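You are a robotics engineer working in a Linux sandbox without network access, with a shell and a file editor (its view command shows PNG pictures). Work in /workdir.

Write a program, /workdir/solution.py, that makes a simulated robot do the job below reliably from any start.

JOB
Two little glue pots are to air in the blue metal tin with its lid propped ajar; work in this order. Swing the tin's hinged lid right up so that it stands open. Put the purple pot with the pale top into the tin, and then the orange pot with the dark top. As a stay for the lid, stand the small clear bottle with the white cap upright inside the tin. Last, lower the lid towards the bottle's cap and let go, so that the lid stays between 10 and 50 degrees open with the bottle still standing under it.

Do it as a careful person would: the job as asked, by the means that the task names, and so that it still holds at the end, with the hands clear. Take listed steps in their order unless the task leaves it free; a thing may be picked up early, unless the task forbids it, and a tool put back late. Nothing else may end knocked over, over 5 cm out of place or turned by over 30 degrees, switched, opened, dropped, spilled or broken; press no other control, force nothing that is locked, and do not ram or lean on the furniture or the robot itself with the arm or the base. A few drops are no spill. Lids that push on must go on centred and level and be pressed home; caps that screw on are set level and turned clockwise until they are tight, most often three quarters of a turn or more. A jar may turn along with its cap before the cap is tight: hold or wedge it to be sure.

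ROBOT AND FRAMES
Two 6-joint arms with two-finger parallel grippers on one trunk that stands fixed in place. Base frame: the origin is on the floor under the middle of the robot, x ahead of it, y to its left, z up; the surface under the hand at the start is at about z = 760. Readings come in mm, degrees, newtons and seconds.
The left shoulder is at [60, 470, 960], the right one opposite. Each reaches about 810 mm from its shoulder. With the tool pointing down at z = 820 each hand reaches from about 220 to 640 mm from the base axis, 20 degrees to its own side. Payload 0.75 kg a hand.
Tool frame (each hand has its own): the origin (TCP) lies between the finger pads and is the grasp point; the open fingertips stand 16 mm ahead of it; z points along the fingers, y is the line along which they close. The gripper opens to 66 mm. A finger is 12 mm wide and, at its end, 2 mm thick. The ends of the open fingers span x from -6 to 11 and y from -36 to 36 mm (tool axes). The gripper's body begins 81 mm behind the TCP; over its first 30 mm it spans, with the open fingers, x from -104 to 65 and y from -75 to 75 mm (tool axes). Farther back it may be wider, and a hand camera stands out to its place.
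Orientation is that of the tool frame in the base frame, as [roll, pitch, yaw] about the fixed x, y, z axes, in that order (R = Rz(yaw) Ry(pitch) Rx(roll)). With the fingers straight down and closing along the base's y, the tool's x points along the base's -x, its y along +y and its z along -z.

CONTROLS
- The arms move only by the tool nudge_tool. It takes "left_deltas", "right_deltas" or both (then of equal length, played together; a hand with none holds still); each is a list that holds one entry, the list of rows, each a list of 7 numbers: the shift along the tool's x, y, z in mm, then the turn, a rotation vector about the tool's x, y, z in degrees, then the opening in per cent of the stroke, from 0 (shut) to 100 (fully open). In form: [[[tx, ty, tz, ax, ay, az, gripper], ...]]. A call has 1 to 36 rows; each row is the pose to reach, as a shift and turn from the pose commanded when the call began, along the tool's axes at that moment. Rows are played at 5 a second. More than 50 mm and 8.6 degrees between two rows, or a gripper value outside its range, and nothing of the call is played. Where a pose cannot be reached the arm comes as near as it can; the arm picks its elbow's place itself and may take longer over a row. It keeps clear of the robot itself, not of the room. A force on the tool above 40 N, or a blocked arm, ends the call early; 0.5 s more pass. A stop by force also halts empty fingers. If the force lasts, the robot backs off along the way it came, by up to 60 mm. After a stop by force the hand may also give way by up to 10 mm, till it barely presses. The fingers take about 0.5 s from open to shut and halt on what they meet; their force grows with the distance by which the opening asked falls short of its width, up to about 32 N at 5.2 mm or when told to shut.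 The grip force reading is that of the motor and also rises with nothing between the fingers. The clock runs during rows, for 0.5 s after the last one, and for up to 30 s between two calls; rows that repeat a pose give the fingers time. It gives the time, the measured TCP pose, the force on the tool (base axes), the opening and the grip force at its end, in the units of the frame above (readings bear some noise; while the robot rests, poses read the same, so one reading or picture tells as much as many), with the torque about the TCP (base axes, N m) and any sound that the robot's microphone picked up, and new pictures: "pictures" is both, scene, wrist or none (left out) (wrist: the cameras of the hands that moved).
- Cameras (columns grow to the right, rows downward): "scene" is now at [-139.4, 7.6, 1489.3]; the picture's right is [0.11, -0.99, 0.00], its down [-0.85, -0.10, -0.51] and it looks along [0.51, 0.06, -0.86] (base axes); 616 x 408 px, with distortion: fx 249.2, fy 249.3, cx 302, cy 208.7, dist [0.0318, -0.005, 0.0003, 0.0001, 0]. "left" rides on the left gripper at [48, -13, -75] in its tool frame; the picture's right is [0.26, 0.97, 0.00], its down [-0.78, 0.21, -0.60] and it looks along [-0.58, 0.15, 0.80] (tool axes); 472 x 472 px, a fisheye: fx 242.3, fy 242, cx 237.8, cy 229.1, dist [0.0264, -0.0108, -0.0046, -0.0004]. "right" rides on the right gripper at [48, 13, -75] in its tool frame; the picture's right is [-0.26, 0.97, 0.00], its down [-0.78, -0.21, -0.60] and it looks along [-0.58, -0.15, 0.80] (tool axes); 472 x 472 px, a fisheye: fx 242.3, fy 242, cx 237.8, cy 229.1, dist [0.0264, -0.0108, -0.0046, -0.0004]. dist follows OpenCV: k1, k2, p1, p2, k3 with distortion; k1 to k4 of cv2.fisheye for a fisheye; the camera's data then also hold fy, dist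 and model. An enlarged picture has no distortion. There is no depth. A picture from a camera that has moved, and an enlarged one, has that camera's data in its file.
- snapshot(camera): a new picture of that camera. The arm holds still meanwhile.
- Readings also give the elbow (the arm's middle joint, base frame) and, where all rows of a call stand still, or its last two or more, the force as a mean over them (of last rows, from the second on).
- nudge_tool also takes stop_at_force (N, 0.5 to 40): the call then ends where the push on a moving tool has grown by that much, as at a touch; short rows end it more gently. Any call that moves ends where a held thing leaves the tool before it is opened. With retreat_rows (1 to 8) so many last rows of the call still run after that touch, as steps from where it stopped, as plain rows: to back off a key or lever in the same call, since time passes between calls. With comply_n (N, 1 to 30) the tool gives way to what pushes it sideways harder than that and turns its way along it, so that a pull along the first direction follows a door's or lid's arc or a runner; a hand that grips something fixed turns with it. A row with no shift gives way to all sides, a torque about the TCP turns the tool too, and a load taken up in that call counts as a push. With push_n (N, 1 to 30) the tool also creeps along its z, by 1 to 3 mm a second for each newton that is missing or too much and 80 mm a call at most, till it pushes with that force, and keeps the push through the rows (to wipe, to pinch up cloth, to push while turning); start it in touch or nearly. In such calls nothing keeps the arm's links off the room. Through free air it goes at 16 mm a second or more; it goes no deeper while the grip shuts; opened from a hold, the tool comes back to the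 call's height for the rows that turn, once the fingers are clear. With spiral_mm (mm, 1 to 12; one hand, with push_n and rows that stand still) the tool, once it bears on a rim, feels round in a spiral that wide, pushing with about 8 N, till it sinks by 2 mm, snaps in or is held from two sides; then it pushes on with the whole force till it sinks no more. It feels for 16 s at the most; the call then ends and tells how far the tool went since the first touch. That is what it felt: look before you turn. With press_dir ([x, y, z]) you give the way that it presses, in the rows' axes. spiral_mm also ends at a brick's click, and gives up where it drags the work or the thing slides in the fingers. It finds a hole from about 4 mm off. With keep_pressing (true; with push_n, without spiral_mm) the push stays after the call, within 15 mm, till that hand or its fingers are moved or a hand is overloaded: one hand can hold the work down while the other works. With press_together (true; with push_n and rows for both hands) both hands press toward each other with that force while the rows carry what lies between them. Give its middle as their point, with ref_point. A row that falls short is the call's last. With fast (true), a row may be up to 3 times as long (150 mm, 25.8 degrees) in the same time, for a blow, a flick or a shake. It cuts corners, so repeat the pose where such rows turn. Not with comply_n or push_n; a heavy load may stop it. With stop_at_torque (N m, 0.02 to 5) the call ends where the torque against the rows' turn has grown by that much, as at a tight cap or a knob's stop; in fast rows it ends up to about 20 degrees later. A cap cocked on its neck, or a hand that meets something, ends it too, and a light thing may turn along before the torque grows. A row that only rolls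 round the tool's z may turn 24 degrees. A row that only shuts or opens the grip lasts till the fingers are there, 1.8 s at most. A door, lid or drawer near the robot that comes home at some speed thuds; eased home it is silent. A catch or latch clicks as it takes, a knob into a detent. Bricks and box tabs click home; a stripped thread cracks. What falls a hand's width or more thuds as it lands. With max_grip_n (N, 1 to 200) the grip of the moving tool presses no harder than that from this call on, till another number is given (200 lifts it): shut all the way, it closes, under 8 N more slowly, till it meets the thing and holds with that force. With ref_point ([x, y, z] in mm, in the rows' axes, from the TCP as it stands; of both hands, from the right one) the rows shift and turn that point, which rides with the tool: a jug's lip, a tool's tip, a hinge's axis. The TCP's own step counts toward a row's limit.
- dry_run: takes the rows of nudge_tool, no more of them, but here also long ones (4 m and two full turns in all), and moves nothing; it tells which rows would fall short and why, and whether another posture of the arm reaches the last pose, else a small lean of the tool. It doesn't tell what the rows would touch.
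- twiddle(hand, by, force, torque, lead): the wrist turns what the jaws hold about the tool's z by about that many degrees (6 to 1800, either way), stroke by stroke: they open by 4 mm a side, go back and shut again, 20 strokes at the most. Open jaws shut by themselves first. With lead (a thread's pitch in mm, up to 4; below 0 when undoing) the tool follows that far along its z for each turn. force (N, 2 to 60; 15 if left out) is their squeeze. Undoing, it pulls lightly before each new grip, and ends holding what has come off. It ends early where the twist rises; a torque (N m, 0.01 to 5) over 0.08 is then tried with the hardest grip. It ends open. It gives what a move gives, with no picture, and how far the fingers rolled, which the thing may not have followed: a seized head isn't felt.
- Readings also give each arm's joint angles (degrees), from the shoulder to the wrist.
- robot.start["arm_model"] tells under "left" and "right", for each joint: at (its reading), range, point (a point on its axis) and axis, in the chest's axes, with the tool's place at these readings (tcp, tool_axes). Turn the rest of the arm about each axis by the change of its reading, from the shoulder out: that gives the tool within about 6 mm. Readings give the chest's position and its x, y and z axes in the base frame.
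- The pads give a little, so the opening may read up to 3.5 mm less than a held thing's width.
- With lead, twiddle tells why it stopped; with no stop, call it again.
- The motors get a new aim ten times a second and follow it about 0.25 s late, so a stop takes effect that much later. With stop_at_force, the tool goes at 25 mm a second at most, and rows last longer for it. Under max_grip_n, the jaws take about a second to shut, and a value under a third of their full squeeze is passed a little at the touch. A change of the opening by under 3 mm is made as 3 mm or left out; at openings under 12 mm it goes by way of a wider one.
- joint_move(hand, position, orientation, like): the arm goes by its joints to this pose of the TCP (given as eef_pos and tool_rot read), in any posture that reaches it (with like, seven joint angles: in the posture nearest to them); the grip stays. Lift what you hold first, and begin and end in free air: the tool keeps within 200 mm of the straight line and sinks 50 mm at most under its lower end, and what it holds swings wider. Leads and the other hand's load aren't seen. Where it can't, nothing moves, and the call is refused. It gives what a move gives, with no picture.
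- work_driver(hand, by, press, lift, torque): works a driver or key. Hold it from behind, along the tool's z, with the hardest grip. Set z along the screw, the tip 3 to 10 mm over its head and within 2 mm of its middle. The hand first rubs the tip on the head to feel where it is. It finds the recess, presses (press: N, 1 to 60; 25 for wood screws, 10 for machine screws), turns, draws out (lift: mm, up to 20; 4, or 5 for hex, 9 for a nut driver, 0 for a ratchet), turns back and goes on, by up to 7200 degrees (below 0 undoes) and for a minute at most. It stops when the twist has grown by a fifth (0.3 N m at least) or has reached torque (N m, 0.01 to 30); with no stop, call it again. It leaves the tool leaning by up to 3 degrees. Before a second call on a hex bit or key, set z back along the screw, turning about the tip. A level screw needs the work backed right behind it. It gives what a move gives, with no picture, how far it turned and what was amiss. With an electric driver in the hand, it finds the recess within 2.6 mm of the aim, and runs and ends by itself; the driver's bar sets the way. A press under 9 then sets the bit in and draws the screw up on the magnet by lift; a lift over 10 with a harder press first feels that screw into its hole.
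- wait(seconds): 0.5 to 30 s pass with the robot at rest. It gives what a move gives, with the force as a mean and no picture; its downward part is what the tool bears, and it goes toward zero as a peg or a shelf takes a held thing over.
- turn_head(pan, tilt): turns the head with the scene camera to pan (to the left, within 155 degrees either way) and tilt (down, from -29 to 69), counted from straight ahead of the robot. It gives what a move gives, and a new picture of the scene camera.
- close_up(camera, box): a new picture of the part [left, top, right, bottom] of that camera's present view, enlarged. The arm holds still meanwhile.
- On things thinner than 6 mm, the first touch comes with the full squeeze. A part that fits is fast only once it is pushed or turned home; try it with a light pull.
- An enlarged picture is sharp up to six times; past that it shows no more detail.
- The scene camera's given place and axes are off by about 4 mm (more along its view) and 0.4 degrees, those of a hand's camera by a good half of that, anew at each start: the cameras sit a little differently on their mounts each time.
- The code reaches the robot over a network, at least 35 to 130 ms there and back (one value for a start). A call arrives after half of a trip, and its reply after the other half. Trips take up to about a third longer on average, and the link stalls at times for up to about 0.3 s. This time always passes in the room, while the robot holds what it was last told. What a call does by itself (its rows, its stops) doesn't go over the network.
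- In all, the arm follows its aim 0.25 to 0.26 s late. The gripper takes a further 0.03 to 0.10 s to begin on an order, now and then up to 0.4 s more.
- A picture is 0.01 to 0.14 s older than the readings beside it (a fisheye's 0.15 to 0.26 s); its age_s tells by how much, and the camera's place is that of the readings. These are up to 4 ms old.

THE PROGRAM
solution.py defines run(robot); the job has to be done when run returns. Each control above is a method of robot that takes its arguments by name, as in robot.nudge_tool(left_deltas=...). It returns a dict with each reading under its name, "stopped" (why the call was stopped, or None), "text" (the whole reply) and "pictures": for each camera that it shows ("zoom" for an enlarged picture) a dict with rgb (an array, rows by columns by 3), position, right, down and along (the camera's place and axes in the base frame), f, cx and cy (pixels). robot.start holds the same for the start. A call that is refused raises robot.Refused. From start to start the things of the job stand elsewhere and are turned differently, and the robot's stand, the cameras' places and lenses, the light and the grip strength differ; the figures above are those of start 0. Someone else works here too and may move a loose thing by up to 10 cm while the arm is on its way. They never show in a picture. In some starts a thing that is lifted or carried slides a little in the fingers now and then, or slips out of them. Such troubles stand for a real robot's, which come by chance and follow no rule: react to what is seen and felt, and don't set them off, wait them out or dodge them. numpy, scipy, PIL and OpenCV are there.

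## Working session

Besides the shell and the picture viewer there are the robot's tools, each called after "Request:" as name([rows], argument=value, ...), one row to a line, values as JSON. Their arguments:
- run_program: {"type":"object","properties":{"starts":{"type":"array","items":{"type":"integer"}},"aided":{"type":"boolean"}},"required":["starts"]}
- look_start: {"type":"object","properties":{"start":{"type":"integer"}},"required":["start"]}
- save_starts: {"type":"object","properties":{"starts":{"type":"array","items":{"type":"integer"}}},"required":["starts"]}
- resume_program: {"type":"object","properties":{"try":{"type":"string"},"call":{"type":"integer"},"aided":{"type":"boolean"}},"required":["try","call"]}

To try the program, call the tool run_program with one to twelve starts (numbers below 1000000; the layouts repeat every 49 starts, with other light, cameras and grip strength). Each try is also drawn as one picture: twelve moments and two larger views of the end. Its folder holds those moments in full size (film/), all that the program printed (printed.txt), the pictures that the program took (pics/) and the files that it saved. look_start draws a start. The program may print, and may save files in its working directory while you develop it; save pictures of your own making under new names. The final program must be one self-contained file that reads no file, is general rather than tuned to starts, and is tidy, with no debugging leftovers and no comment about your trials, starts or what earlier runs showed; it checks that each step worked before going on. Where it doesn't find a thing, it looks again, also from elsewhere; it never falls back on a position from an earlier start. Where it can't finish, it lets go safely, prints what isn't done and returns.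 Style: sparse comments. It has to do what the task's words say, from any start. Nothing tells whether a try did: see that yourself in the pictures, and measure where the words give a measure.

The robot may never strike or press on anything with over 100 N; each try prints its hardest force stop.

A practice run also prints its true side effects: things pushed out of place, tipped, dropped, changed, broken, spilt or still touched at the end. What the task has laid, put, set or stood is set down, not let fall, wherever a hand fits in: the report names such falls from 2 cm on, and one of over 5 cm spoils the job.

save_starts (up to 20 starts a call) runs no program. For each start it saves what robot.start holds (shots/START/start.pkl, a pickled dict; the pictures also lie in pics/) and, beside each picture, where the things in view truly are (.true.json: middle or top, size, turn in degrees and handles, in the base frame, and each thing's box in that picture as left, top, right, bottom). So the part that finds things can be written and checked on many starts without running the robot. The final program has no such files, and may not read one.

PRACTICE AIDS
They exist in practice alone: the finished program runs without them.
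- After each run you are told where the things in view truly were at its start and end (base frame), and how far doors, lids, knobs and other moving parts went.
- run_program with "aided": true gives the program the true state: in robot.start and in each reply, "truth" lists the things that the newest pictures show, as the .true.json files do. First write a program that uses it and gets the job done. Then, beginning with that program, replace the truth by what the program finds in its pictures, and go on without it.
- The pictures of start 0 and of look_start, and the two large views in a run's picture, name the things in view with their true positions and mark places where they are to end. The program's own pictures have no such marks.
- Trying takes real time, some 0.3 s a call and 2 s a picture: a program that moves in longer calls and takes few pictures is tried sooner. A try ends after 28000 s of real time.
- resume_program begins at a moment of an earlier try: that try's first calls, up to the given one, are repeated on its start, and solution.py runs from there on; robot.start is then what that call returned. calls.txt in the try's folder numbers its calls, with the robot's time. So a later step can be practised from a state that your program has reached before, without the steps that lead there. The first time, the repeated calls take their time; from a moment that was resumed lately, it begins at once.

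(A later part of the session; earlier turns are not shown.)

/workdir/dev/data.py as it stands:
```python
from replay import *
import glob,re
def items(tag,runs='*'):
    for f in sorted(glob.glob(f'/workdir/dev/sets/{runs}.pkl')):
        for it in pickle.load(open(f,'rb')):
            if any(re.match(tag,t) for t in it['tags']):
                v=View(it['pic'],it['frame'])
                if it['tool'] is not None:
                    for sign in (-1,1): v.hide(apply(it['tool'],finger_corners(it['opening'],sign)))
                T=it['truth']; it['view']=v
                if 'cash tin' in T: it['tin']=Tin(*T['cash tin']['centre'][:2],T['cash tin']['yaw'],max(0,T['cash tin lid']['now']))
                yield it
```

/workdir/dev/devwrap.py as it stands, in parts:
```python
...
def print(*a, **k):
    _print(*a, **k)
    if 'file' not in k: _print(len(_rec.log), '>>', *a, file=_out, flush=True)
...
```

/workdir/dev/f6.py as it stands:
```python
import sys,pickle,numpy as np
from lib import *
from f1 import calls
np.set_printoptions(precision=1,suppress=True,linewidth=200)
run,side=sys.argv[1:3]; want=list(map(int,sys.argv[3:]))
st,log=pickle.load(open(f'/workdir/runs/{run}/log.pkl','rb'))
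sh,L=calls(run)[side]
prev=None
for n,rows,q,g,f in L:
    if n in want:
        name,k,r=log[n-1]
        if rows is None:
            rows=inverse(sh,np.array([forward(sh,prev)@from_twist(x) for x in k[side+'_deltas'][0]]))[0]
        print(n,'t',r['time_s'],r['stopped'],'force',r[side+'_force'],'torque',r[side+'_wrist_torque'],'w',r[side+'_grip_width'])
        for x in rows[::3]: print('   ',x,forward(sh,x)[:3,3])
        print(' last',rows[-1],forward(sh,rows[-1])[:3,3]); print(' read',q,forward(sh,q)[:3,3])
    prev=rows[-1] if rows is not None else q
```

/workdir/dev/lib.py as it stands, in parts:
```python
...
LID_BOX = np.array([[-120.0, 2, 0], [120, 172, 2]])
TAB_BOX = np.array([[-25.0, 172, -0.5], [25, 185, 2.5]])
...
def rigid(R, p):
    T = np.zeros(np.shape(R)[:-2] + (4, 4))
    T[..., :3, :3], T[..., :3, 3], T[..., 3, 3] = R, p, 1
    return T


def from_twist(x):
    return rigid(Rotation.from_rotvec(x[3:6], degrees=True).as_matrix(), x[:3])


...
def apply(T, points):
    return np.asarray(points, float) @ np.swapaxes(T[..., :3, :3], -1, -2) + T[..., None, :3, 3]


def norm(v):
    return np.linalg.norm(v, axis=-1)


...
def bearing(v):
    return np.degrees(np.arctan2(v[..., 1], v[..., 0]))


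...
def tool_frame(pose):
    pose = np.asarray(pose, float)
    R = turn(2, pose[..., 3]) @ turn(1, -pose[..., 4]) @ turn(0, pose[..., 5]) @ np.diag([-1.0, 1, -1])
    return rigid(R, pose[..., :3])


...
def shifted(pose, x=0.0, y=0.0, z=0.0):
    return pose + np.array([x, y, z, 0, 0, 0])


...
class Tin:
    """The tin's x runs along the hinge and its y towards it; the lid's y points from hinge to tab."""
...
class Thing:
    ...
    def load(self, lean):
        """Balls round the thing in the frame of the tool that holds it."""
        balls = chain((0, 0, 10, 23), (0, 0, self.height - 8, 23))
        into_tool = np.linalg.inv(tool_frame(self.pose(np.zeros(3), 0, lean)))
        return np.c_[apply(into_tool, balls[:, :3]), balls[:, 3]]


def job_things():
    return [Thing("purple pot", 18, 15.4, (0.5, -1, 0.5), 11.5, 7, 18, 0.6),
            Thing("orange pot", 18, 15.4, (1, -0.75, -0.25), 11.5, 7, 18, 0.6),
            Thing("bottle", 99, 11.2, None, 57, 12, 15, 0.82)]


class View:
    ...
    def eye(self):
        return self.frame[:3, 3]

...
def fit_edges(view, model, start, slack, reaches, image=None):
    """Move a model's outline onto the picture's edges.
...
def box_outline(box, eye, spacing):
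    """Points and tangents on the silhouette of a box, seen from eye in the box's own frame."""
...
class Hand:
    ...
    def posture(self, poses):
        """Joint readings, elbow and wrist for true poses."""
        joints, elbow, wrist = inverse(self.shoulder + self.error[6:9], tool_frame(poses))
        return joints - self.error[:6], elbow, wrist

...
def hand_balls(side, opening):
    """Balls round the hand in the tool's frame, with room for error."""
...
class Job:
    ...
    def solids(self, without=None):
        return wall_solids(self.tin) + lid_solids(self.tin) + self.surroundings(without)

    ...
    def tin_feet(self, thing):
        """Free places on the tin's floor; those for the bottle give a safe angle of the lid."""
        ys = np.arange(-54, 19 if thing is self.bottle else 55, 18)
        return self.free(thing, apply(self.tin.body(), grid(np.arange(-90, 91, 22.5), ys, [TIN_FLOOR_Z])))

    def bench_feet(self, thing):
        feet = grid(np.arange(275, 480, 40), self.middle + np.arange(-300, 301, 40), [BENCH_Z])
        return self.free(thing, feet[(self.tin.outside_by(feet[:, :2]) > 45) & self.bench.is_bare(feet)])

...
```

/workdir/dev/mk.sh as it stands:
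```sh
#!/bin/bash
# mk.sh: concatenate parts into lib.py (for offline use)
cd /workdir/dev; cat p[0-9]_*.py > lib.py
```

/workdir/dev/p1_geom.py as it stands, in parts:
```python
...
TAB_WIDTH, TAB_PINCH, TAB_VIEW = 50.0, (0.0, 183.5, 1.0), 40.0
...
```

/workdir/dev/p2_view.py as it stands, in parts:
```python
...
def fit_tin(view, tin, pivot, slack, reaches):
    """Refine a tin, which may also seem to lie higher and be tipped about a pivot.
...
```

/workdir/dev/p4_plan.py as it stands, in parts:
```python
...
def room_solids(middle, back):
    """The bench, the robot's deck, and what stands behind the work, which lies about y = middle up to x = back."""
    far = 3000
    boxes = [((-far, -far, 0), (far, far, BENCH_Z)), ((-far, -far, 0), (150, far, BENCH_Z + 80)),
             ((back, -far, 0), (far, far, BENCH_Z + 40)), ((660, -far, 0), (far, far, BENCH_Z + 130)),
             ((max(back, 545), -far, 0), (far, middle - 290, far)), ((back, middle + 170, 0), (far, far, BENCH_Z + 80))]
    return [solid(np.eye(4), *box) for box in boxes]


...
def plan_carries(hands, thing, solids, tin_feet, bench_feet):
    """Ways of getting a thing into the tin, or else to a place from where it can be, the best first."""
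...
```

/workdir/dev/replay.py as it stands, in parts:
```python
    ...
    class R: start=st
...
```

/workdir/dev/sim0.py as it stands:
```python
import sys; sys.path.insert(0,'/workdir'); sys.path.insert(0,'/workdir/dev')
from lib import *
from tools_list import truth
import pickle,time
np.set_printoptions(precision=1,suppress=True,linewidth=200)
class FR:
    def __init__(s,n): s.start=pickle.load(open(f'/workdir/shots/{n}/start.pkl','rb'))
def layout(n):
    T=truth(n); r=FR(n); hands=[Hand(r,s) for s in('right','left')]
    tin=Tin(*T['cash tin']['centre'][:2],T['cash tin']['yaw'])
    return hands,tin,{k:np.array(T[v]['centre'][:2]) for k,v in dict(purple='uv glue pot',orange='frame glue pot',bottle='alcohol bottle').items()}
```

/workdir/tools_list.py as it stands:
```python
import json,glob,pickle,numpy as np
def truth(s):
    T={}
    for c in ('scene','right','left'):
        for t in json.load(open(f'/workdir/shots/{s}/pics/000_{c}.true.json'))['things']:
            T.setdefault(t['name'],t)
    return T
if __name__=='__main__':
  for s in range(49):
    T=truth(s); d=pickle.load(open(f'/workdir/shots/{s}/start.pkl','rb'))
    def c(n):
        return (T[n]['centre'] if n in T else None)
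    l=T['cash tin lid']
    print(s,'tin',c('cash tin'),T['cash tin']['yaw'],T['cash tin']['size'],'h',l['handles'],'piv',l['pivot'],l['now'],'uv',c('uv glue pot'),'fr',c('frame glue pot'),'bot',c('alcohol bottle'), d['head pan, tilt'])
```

View /workdir/pics/m1.png

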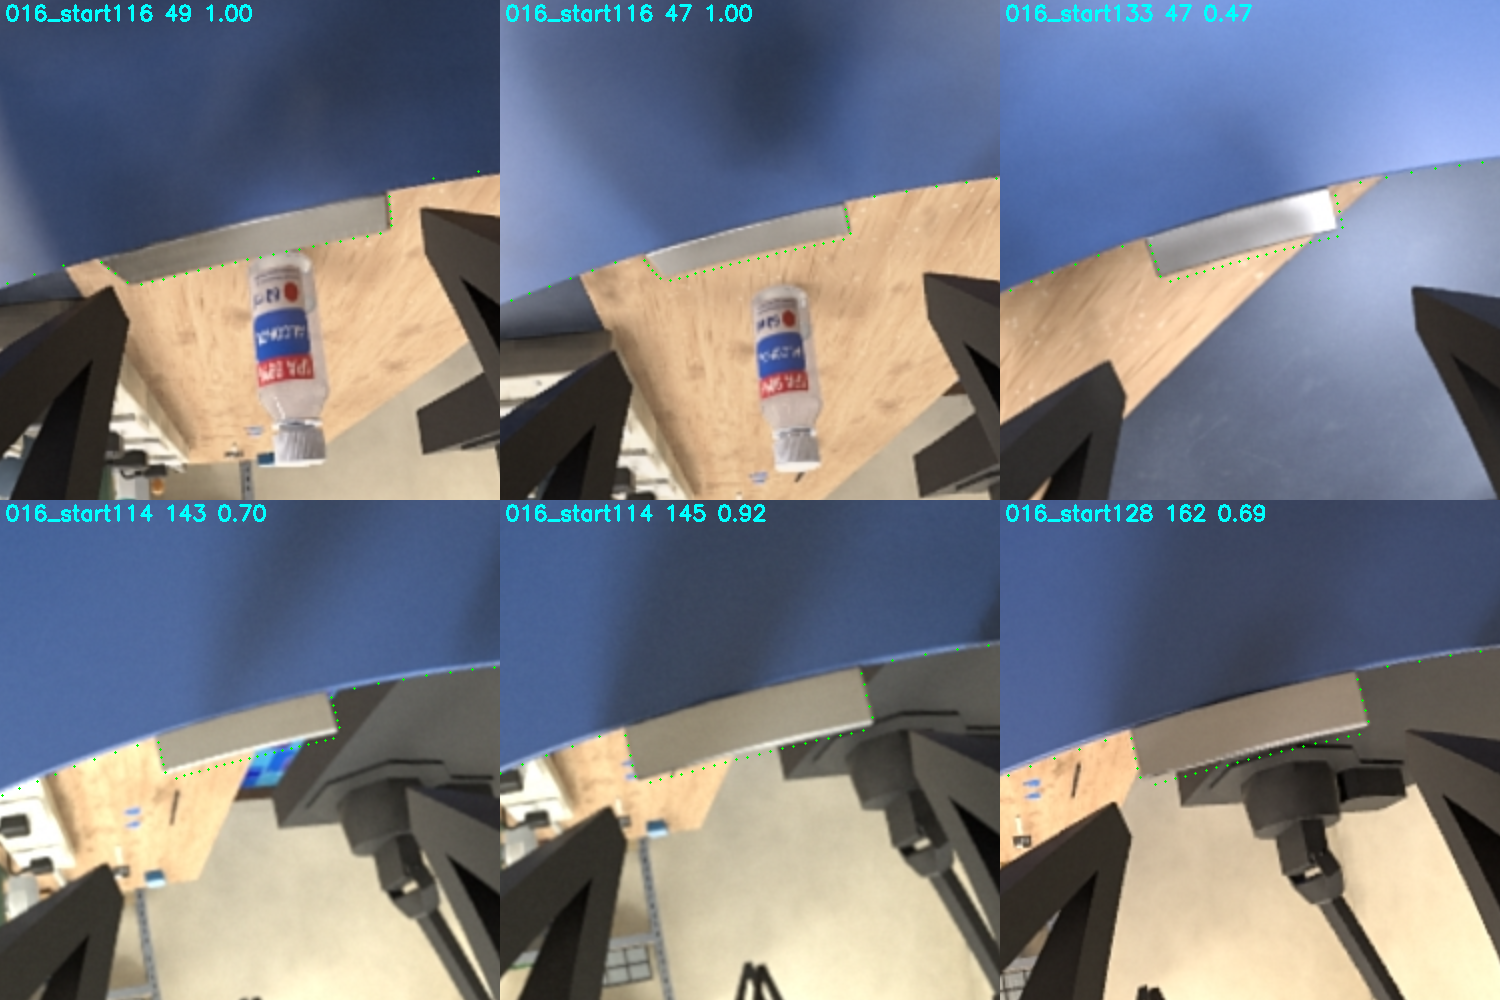

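```bash
cd /workdir/dev && cat > t18.py <<'E'
from data import *
import lib
# per view: fit free 6-dof lid pose + tab length + tab width
for it in items('wrist tin','016*'):
    if it['run'].endswith('142') and it['call']>55: continue
    v=it['view']; m=re.match(r'wrist tin Tin\((.*?)\) (\S+) all=(\S+)',[t for t in it['tags'] if t.startswith('wrist')][0]); t=Tin(*map(float,m.group(1).split(',')))
    if abs(t.angle-it['tin'].angle)>5 or it['opening']<45: continue
    L=rigid(np.eye(3),[0,0,float(m.group(2))])@t.lid(); eye=apply(np.linalg.inv(L),[v.eye])[0]
    lid=box_outline(LID_BOX,eye,4); tab=box_outline(TAB_BOX,eye,1.5); tab=tab[:,tab[0,:,1]>173]
    lid=lid[:,~((abs(lid[0,:,0])<27)&(lid[0,:,1]>170))]
    P=np.concatenate([lid,tab],1); istab=np.arange(P.shape[1])>=lid.shape[1]
    def outline(x):
        p=P[0].copy(); p[istab&(p[:,1]>184.9),1]+=x[6]; p[istab&(abs(p[:,0])>24.9),0]*=1+x[7]/50
        F=L@rigid(np.eye(3),[0,172,0])@from_twist(x)@rigid(np.eye(3),[0,-172,0]); return apply(F,p),P[1]@F[:3,:3].T
    x,iv,fd=fit_edges(v,lambda _:outline,np.zeros(8),np.array([2,2,2,.3,.3,.3,3,3]),(3,2,1.5))
    e=eye-[0,178,1]
    print(it['run'][9:],it['call'],'a%3.0f'%t.angle,'view %4.0f d%3.0f'%(bearing(e[1:]),norm(e)),x,'%.2f'%(fd.sum()/iv.sum()))
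E
python t18.py | sed 's/\[ */[/; s/  */ /g' | sort -k5,5n | awk 'NR%1==0'
```

```text
102 160 a105 view -122 d 87 [0.1 -0.4 -1.1 -0. 0. 0.1 -0.9 -0.5] 0.99
102 158 a105 view -115 d126 [-0. -0.1 -0.3 -0. 0.2 0.1 -0.6 0. ] 0.99
113 173 a105 view -97 d 93 [0.2 0.4 -0.3 0. -0. 0.2 -1.2 0.1] 1.00
121 147 a105 view -97 d 98 [0. 0.1 -0.6 0. 0.1 0. -0.5 -0.3] 1.00
105 152 a105 view -93 d 95 [0.1 0.7 -0.4 0. -0. -0.1 -1.2 -0.2] 1.00
113 171 a105 view -92 d130 [0.1 0.3 -0.3 0. -0. 0.2 -1.5 -0.6] 0.98
117 202 a105 view -91 d 97 [-0.2 0.4 0.2 -0. 0. 0.2 -1.2 0.8] 1.00
121 145 a105 view -91 d133 [-0.2 0. -0.3 -0. 0.1 0.1 -0.3 -0.5] 0.99
105 150 a105 view -87 d131 [-0. -0. -0. 0. 0. 0. -0. -0.] 1.00
117 200 a105 view -86 d134 [0.1 0.8 -0.4 -0. 0.1 0.5 -1.7 -0.1] 0.97
114 145 a105 view -81 d100 [-0. -0.3 -0.1 0. -0.1 -0.1 -0.2 0. ] 0.92
128 162 a105 view -81 d104 [0.2 -1.1 -1.1 0. -0.1 0.2 -0.1 -0.9] 1.00
124 127 a105 view -76 d142 [0.1 1.4 0.2 0. -0.1 0. -1.6 0.1] 1.00
114 143 a105 view -75 d139 [-0.1 -0.2 -0.1 0.1 -0.1 0. -0.1 -0. ] 0.79
128 160 a105 view -75 d142 [-0.2 -0.1 -0.1 -0.1 0.1 0.1 0.2 -0.7] 0.97
124 129 a105 view -66 d105 [-0.6 -1. 0.9 -0.1 -0. 0.1 0.4 -0.7] 0.82
102 48 a 0 view 29 d149 [-0.1 -1.3 0. 0.3 -0. -0.1 -1.3 -0.4] 0.97
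102 50 a -0 view 23 d112 [0.3 -0.9 0.9 0.2 0.1 -0.1 2.9 -1.2] 0.94
105 48 a 0 view 9 d144 [0.4 -0.1 1.4 -0.1 0.3 -0. 6.8 -3.1] 0.87
105 50 a 0 view 3 d113 [2. -2.3 -0.4 -0.3 -0.1 -0. -5.1 -7.8] 0.95
113 47 a 0 view 30 d148 [0.2 -0.7 -1.3 0.4 -0.1 -0.2 -1.3 -0.6] 0.98
113 49 a 0 view 21 d109 [1. -0.9 -1.2 0.3 -0.4 -0.1 -2. -1.9] 0.96
114 47 a 0 view 34 d150 [0.4 -0.7 -1.6 0.3 -0.2 -0.1 -1.1 -0.4] 0.97
114 49 a 0 view 27 d111 [0.8 -1.1 -1.6 0.3 -0.4 0. -1.6 -1. ] 0.98
116 47 a -0 view 140 d120 [-0.8 -0.1 -0.1 0. -0. -0. -1.5 -0.5] 1.00
116 49 a -0 view 147 d 83 [-0.3 -0.2 1. -0. 0.1 -0.1 -1.8 -1.1] 1.00
117 48 a -0 view 32 d150 [0.3 -0.9 0.5 0.2 -0.2 -0.1 1.9 -0.9] 0.97
117 50 a -0 view 25 d112 [0.3 -0.7 1. 0.1 -0.1 -0.1 2.7 -1.5] 0.96
121 47 a 0 view 10 d147 [0.5 -0.1 1.3 0.1 0.2 -0. 7.2 -2.9] 0.77
121 49 a 0 view 3 d115 [-0.1 -1.4 -0.2 -0.3 0.1 0. -3.1 -6.1] 0.91
124 49 a 0 view 47 d147 [-0. 0.3 -0.7 0.1 -0.2 0.1 -1. -0.9] 0.94
124 51 a 0 view 38 d112 [-0.1 0.3 -0.7 0.2 -0.1 0.1 -1.3 -0.8] 0.98
128 47 a 0 view 31 d155 [0.1 -0.3 -0.9 0.2 -0.1 -0.1 -1.4 -1. ] 0.94
128 49 a 0 view 25 d117 [0.7 -0.8 -0.5 0.2 -0.3 -0.1 -1.7 -1.7] 0.96
133 47 a -0 view 99 d131 [1.4 -0.9 -0.8 0. 0.1 0.3 -0.6 -0.2] 1.00
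133 55 a -0 view 98 d134 [0.1 0.2 0.3 0. 0.1 0. -0.7 -0.2] 1.00
133 57 a -0 view 104 d 94 [0.4 0.2 0.7 -0. -0. -0. -0.7 -1.2] 1.00
137 49 a -0 view 121 d128 [-0.2 0.2 0.4 0. -0.1 0.2 -1.4 -1. ] 1.00
137 51 a -0 view 128 d 90 [-0.3 -0.3 1.6 -0. -0.2 0.1 -1.5 -1.3] 1.00
142 47 a 0 view 53 d146 [0.3 0.3 -0.5 0.1 -0.2 -0.1 -0.7 -0.8] 0.95
142 49 a 0 view 45 d111 [0.1 0.5 -0.4 -0. -0.2 -0. -1. -1. ] 0.96
116 125 a105 view 25 d150 [-0.3 -2.9 0.3 0.1 0. -0. 3.2 -0.5] 0.97
116 127 a105 view 31 d109 [-0.3 -1.8 0.2 0.1 -0. -0. 2.1 -0.7] 0.98
133 132 a105 view 81 d137 [-0. 0.3 0.2 -0. 0. -0. -1.4 -0.7] 1.00
133 134 a105 view 86 d 99 [-0. 0.8 0.3 -0. -0. -0.1 -1.1 -0.3] 1.00
```

```bash
cd /workdir/dev && sed -i 's/^TAB_BOX = .*/TAB_BOX = np.array([[-25.0, 172, 0], [25, 184, 2]])/' p1_geom.py && ./mk.sh && sed -i 's/p\[:,1\]>184.9/p[:,1]>183.9/' t18.py && python t18.py | sed 's/\[ */[/; s/  */ /g' | sort -k5,5n | awk '{print $5,$(NF-2),$(NF-1),$NF}' | tr '\n' ';'
cat > t17.py <<'E'
from data import *
rng=np.random.default_rng(0); R={}
def multi(v,g,p,sl,ladder):
    fits=[]
    for r in ladder:
        fits.append(fit_tin(v,g,p,sl,r))
        if fits[-1][2]['all']>0.92: break
    return max(fits,key=lambda f:f[2]['all'])
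for it in items('wrist tin','016*'):
    if it['run'].endswith('142') and it['call']>55: continue
    v=it['view']; m=re.match(r'wrist tin Tin\((.*?)\) (\S+) all=(\S+)',[t for t in it['tags'] if t.startswith('wrist')][0]); t=Tin(*map(float,m.group(1).split(',')))
    if abs(t.angle-it['tin'].angle)>5: continue
    if it['opening']<45: continue
    p=it['tool'][:3,3]
    ref=multi(v,t,p,[2,2,.5,0.01,.8,.2,.2],[(3,1.5),(5,3,1.5)])
    if ref[2]['all']<0.85: print(it['run'],it['call'],ref[2])
    tab=lambda t: apply(t.lid(),[TAB_PINCH])[0]
    for k in range(4):
        g=Tin(t.x+rng.normal()*2,t.y+rng.normal()*2,t.yaw+rng.normal()*.5,t.angle)
        for name,sl,lad in (('old',[1.2,1.2,.3,.01,.8,.2,.2],[(5,3,1.5)]),('m1',[1.2,1.2,.3,.01,.8,.2,.2],[(3,1.5),(5,3,1.5),(9,5,3,1.5)]),('m2',[2,2,.5,.01,.8,.2,.2],[(3,1.5),(5,3,1.5),(9,5,3,1.5)]),('m3',[2,2,.5,.01,.8,.2,.2],[(5,3,1.5,1.5),(3,1.5),(9,5,3,1.5),(7,4,2,1.5)])):
            f=multi(v,g,p,sl,lad)
            R.setdefault(name,[]).append((norm(tab(f[0])+[0,0,f[1]]-tab(ref[0])-[0,0,ref[1]]),f[2]['all']))
            if name=='m2' and R[name][-1][0]>3: print('  ',it['run'],it['call'],t.angle,np.array(R[name][-1]),(tab(f[0])+[0,0,f[1]]-tab(ref[0])-[0,0,ref[1]])@t.lid()[:3,:3],(tab(g)-tab(t))@t.lid()[:3,:3])
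for k,r in R.items():
    r=np.array(r); print(k,len(r),'err',np.percentile(r[:,0],[50,90,97,100]),'share',np.percentile(r[:,1],[0,3,10,50])*100,'bad accepted',((r[:,0]>2.5)&(r[:,1]>.6)).sum())
E
echo; python t17.py
```

```text
-122 0.5 -0.1] 1.00;-115 0.7 0.3] 1.00;-97 -0.1 0.4] 0.99;-97 0.3 -0.1] 1.00;-93 -0.1 0.1] 1.00;-92 -0.5 -0.3] 0.98;-91 1. ] 1.00;-91 -0. -0.3] 0.99;-87 0. ] 0.96;-86 -0.7 0.1] 0.97;-81 0. ] 0.96;-81 1.1 -0.6] 0.98;-76 -0.5 0.3] 1.00;-75 -0. ] 0.79;-75 1.3 -0.5] 0.97;-66 0.2 -0.4] 0.97;view 0.5 -0.1] 0.98;view 4.7 -0.5] 0.91;view 9.5 -1.7] 0.89;view 3. ] 0.94;view 0.5 -0.2] 0.98;view 0.1 -1.2] 0.97;view 0.5 -0.1] 0.97;view 0.3 -0.5] 0.98;view 0.2 -0.1] 1.00;view 0.1 -0.5] 1.00;view 3.6 -0.6] 0.97;view -1. ] 0.97;view 9.9 -1.5] 0.82;view 2.7 2.6] 0.93;view 0.4 -0.6] 0.94;view 0.3 -0.3] 0.98;view 0.3 -0.7] 0.94;view 0.2 -1.2] 0.97;view 0. ] 1.00;view 0. ] 1.00;view 0.5 -0.7] 0.99;view -0. -0.7] 1.00;view -0.1 -0.9] 1.00;view 0.6 -0.6] 0.95;view 0.4 -0.7] 0.96;25 5.2 -0.2] 0.97;31 3.8 -0.3] 0.99;81 -0.4 -0.5] 1.00;86 -0. ] 1.00;
016_start105 48 {'lid': 0.425531914893617, 'tab': 0.9333333333333333, 'body': 1.0, 'all': 0.6881720430107527}
   016_start105 50 0.0 [4.9 0.9] [-4.6  1.7  0.1] [-1.1  2.5  0. ]
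   016_start105 50 0.0 [5.8 0.9] [-5.8 -0.6 -0. ] [-3.  -3.3  0. ]
   016_start105 50 0.0 [3.5 1. ] [ 3.5 -0.2  0. ] [3.7 0.9 0. ]
   016_start113 49 0.0 [3.7 0.9] [3.7 0.3 0.2] [ 4.1 -2.8  0. ]
   016_start113 173 105.0 [6.  0.9] [ 5.8 -0.2 -1.6] [3.5 1.1 4.2]
016_start114 145 {'lid': 0.7428571428571429, 'tab': 0.9, 'all': 0.8153846153846154}
   016_start117 200 105.0 [5.9 0.8] [-5.8  0.1  1.3] [-6.8  0.2  0.8]
   016_start117 202 105.0 [3.7 0.9] [-0.7 -0.1 -3.6] [-2.8 -0.3 -1. ]
016_start121 47 {'lid': 0.4375, 'tab': 0.9, 'body': 0.9375, 'all': 0.6702127659574468}
   016_start121 49 0.0 [9.7 0.9] [ 9.6 -0.4 -0.1] [7.6 0.7 0. ]
016_start124 127 {'lid': 0.9705882352941176, 'tab': 0.9666666666666667, 'body': 0.65, 'all': 0.8461538461538461}
016_start124 129 {'lid': 0.925, 'tab': 0.8333333333333334, 'body': 0.7105263157894737, 'all': 0.8240740740740741}
016_start133 47 {'lid': 0.6756756756756757, 'tab': 0.8333333333333334, 'all': 0.7428571428571429}
   016_start133 47 -0.0 [4.3 0.4] [ 1.2  4.1 -0.6] [0.5 3.3 0. ]
   016_start133 47 -0.0 [4.  0.3] [-4.  -0.2  0.1] [-4.1  1.1  0. ]
old 180 err [ 0.3  2.3  5.  10.8] share [30.  63.  78.2 97.1] bad accepted 13
m1 180 err [ 0.3  2.2  5.2 10.8] share [30.  67.6 85.4 97.1] bad accepted 15
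m2 180 err [0.1 1.9 4.2 9.7] share [30.  68.1 85.6 97.4] bad accepted 14
m3 180 err [ 0.1  1.6  4.2 11.8] share [43.2 68.1 85.6 97.4] bad accepted 12
```

```bash
cd /workdir/dev && python f6.py 016_start137 right 86 88 89 90 91 | cut -c1-150; sed -n '/^9[4-9] /,/^103 /p' ../runs/016_start137/log.txt | cut -c1-250 | head -20; python - <<'E'
from sim0 import *
hands,tin,P=layout(39); h=hands[0]
pose=np.array([314.3,-191.6,777.6,150,-30,0]); b=hand_balls('right',66)
for dz in (0,8,25):
    p=apply(tool_frame(shifted(pose,z=dz)),b[:,:3]); k=np.argsort(p[:,0]-b[:,3])[:3]; print(np.c_[p[k],b[k,3]])
print(h.posture(pose))
E
```

```text
86 t 197.3 None force [-3.3, -9.8, 4.3] torque [-0.32, 0.01, -0.35] w 66.0
    [ 68.1  15.5 119.4 -38.2  55.9 -55.1] [ 280.8 -194.6  850.5]
    [ 68.5  21.2 114.1 -41.8  53.3 -58.8] [ 296.4 -160.9  836.1]
 last [ 68.5  21.2 114.1 -41.8  53.3 -58.8] [ 296.4 -160.9  836.1]
 read [ 68.3  21.4 114.7 -41.6  53.6 -58.7] [ 295.3 -166.7  832.7]
88 t 199.0 None force [0.0, 3.4, 5.7] torque [-0.37, 0.02, -0.26] w 66.0
    [ 67.8  22.2 114.  -42.4  52.4 -57.9] [ 300.7 -161.9  829.7]
    [ 65.9  25.3 115.4 -44.9  48.7 -56.2] [ 309.2 -172.8  804.5]
    [ 64.6  27.4 115.6 -46.8  46.4 -54.9] [ 316.3 -176.7  789.5]
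 last [ 64.6  27.4 115.6 -46.8  46.4 -54.9] [ 316.3 -176.7  789.5]
 read [ 66.7  24.4 115.3 -43.9  50.1 -56.8] [ 304.3 -170.9  810.9]
89 t 201.2 None force [0.9, -1.0, -8.4] torque [0.38, -0.02, 0.25] w 66.0
    [ 65.1  26.5 115.6 -46.   47.4 -55.5] [ 313.3 -175.1  795.7]
    [ 67.   21.9 114.4 -43.5  50.8 -57.4] [ 306.6 -161.3  830.6]
    [ 68.6  19.4 113.7 -41.5  53.9 -58.8] [ 297.2 -157.   849.3]
 last [ 68.6  19.4 113.7 -41.5  53.9 -58.8] [ 297.2 -157.   849.3]
 read [ 70.4  19.2 112.6 -39.1  57.9 -60.2] [ 284.5 -157.2  855.3]
90 t 208.3 None force [-7.7, -1.0, -8.8] torque [0.01, -0.45, 0.07] w 66.0
    [ 69.8  15.6 116.6 -41.7  53.9 -61.5] [ 287.  -163.2  863. ]
    [ 73.5   4.8 120.8 -38.4  58.1 -69.1] [ 256.6 -177.1  910.1]
    [ 70.7  -4.9 123.  -27.9  66.9 -66.7] [ 237.5 -223.8  942.5]
    [ 66.8 -15.5 125.3 -19.5  75.1 -62.7] [ 216.  -269.4  974.7]
    [ 61.3 -26.8 127.1 -12.7  83.3 -57.6] [ 195.1 -314.1 1006.5]
    [ 49.4 -29.  124.5 -10.5  87.3 -50.6] [ 215.2 -345.1 1026.6]
    [ 36.7 -30.2 121.9  -8.6  90.5 -44.1] [ 232.5 -378.9 1042.8]
    [ 24.  -28.7 118.6  -6.9  92.9 -37.2] [ 251.2 -411.  1054.4]
    [ 16.1 -27.9 115.9  -5.9  94.1 -32. ] [ 262.4 -432.8 1065.4]
 last [ 16.1 -27.9 115.9  -5.9  94.1 -32. ] [ 262.4 -432.8 1065.4]
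 read [ 18.9 -29.9 113.7  -6.1  98.3 -29.9] [ 249.1 -427.6 1083.4]
91 t 210.5 None force [-7.6, 2.4, -9.5] torque [-0.12, -0.42, 0.04] w 66.0
    [ 12.4 -27.4 115.2  -5.5  94.2 -29.1] [ 266.8 -443.8 1066.3]
    [  2.5 -25.1 109.5  -4.4  95.8 -19.2] [ 285.  -475.3 1087.4]
    [ -5.5 -22.1 103.9  -3.8  96.7  -7.4] [ 302.2 -506.4 1104.1]
 last [ -5.5 -22.1 103.9  -3.8  96.7  -7.4] [ 302.2 -506.4 1104.1]
 read [ -4.3 -23.9 101.7  -4.  101.   -7.1] [ 288.3 -500.7 1122.6]
94 spot bottle 1.00 [416.3 132.  760. ] False
94 NEXT put the orange pot into the tin
94 carry orange pot right 16.47 [ 314.3 -191.7  777.6  150.   -30.     0. ] [ 311.3 -388.8  777.6  120.   -30.     0. ] 5 846.72
95 >> Trouble: the right hand is held back
96 >> Trouble: the right hand is held back
97 scene tin Tin(455.0,-136.6,97.4,105.0) 0.91
98 spot orange pot 0.93 [ 320.7 -195.3  760. ] False
99 spot bottle 1.00 [416.3 132.  760. ] False
99 NEXT put the orange pot into the tin
99 carry orange pot right 16.47 [ 314.3 -191.6  777.6  150.   -30.     0. ] [ 311.3 -388.8  777.6  120.   -30.     0. ] 5 846.72
100 >> Trouble: the right hand is held back
101 >> Trouble: the right hand is held back
102 scene tin Tin(455.0,-136.7,97.4,105.0) 0.91
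103 spot orange pot 0.92 [ 320.7 -195.3  760. ] False
[[ 199.5 -125.3  837.3   39. ]
 [ 227.8 -141.7  950.5   42. ]
 [ 227.  -141.2  852.2   32. ]]
[[ 199.5 -125.3  845.3   39. ]
 [ 227.8 -141.7  958.5   42. ]
 [ 227.  -141.2  860.2   32. ]]
[[ 199.5 -125.3  862.3   39. ]
 [ 227.8 -141.7  975.5   42. ]
 [ 227.  -141.2  877.2   32. ]]
(array([ 62.9,  28.5, 116.2, -43.8,  46.2, -53.1]), array([ 148.9, -296.1, 1195.4]), array([ 227.8, -141.7,  950.5]))
```

```bash
cd /workdir/dev && python - <<'E'
import pickle
st,log=pickle.load(open('/workdir/runs/016_start137/log.pkl','rb'))
print([k for k in log[87][2].keys() if not k.startswith(('left','right'))]); print([k for k in log[87][2].keys() if k.startswith(('right'))])
print({k:v for k,v in log[87][2].items() if not k.startswith(('left','right','text','truth','pict'))})
st,log=pickle.load(open('/workdir/runs/016_start102/log.pkl','rb'))
for n in (126,127,128,129,140,141): print(n,log[n][0],log[n][2].get('time_s'),log[n][2].get('left_grip_width'),log[n][2].get('left_gripper_force'))
E
cat > t19.py <<'E'
from sim0 import *
class J(Job):
    def __init__(s,n):
        s.hands,s.tin,P=layout(n); s.things=job_things(); s.bottle=s.things[-1]; s.middle=s.tin.y
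        for t,k in zip(s.things,('purple','orange','bottle')): t.foot=np.r_[P[k],760.]
        for h in s.hands: h.pose=h.rest
        class B:
            def is_bare(_,p): return p[:,1]>-470
        s.bench=B()
if __name__=='__main__':
  for n in map(int,sys.argv[1:]):
    j=J(n); j.tin.angle=105.; out=[]
    for t in j.things:
        t0=time.time()
        c=plan_carries(j.hands,t,j.solids(t),j.tin_feet(t),j.bench_feet(t))
        out.append(f'{c[0].cost:.1f}{c[0].hand.side[0]}{"" if c[0].leave.feet[2]>760 else "R"}' if c else 'NONE'); t.foot=None
    print(n,int(j.tin.yaw),*out,end=' | ',flush=True)
E
sed -i 's/((-far, -far, 0), (150, far, BENCH_Z + 80))/((-far, -far, 0), (175, far, BENCH_Z + 85))/' p4_plan.py; ./mk.sh
(timeout 560 python t19.py $(seq 0 2 48) > /tmp/a.txt & timeout 560 python t19.py $(seq 1 2 48) > /tmp/b.txt; wait); cat /tmp/a.txt /tmp/b.txt
```

```text
['stopped', 'text', 'time_s', 'chest position', 'chest axes', 'head pan, tilt', 'truth', 'pictures']
['right_eef_pos', 'right_tool_rot', 'right_force', 'right_wrist_torque', 'right_grip_width', 'right_gripper_force', 'right_joint angles', 'right_elbow', 'right hand out of reach, approached as far as the arm can', "right joints allow a turn about the tool's z of"]
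{'stopped': None, 'time_s': 199.0, 'chest position': [-0.1, -0.3, 960.1], 'chest axes': [[1.0, 0.0, 0.0], [0.0, 1.0, 0.0], [0.0, 0.0, 1.0]], 'head pan, tilt': [0.0, 55.1]}
126 nudge_tool 268.6 65.8 0.2
127 nudge_tool 270.5 41.7 0.0
128 nudge_tool 272.3 47.6 0.0
129 nudge_tool 275.1 47.6 0.0
140 nudge_tool 297.2 33.6 0.0
141 nudge_tool 300.0 32.8 15.3
0 -14 3.3r 3.2r 4.3l | 2 0 5.1r 4.7r 4.1l | 4 11 4.2r 5.4r 9.2lR | 6 81 2.4r 2.7r 6.5r | 8 136 8.0r 10.4r 1.3l | 10 162 9.8r 10.0r 1.3l | 12 173 6.7r 8.3r 1.1l | 14 -171 12.9r 2.6r 2.8l | 16 24 3.1r 4.0r 6.0lR | 18 -161 3.0r 5.1r 1.8l | 20 -116 4.3r 12.5r 0.7l | 22 84 2.4r 4.6r 2.5l | 24 -25 4.1r 3.5r 8.0l | 26 -143 3.9r 3.9r 1.1l | 28 109 7.6r 6.7r 4.7l | 30 36 3.9r 2.9r 8.1r | 32 165 2.4r 2.4r 1.3r | 34 -87 3.4r 3.2r 0.8l | 36 115 3.2r 5.9r 3.2r | 38 57 3.1r 2.5r 7.7lR | 40 95 3.3r 5.1r 3.1l | 42 -178 2.5r 6.4r 2.5r | 44 56 3.3r 2.7r 7.0l | 46 97 3.7r 4.1r 1.5l | 48 19 4.0l 12.2rR 0.3l | 1 5 3.9r 3.2r 8.5l | 3 -96 3.2r 4.1r 2.3l | 5 -41 3.2r 3.5r 4.6l | 7 -12 3.2r 7.0r 8.8lR | 9 -126 5.0l 5.6r 0.6l | 11 63 3.1r 2.8r 5.7l | 13 -36 3.8r 3.4r 6.7l | 15 28 3.1r 3.2r 10.6lR | 17 56 3.2r 2.8r 7.6l | 19 13 3.3r 4.1r 8.0l | 21 -85 3.2r 3.9r 2.0l | 23 -10 3.2r 6.0r 8.7lR | 25 170 3.2r 4.4r 4.1r | 27 170 7.0r 2.8r 2.6l | 29 -146 3.4r 7.5r 1.5r | 31 66 2.8r 2.5r 4.5l | 33 103 6.1r 6.2r 0.8l | 35 61 2.8r 2.6r 6.2l | 37 -121 3.2r 4.7r 1.4l | 39 98 5.5r 16.4r 5.3l | 41 162 3.1r 3.1r 3.7l | 43 18 3.4r 3.0r 6.5lR | 45 63 3.3r 2.6r 6.6lR | 47 -80 4.0r 3.2r 2.9l | 
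```

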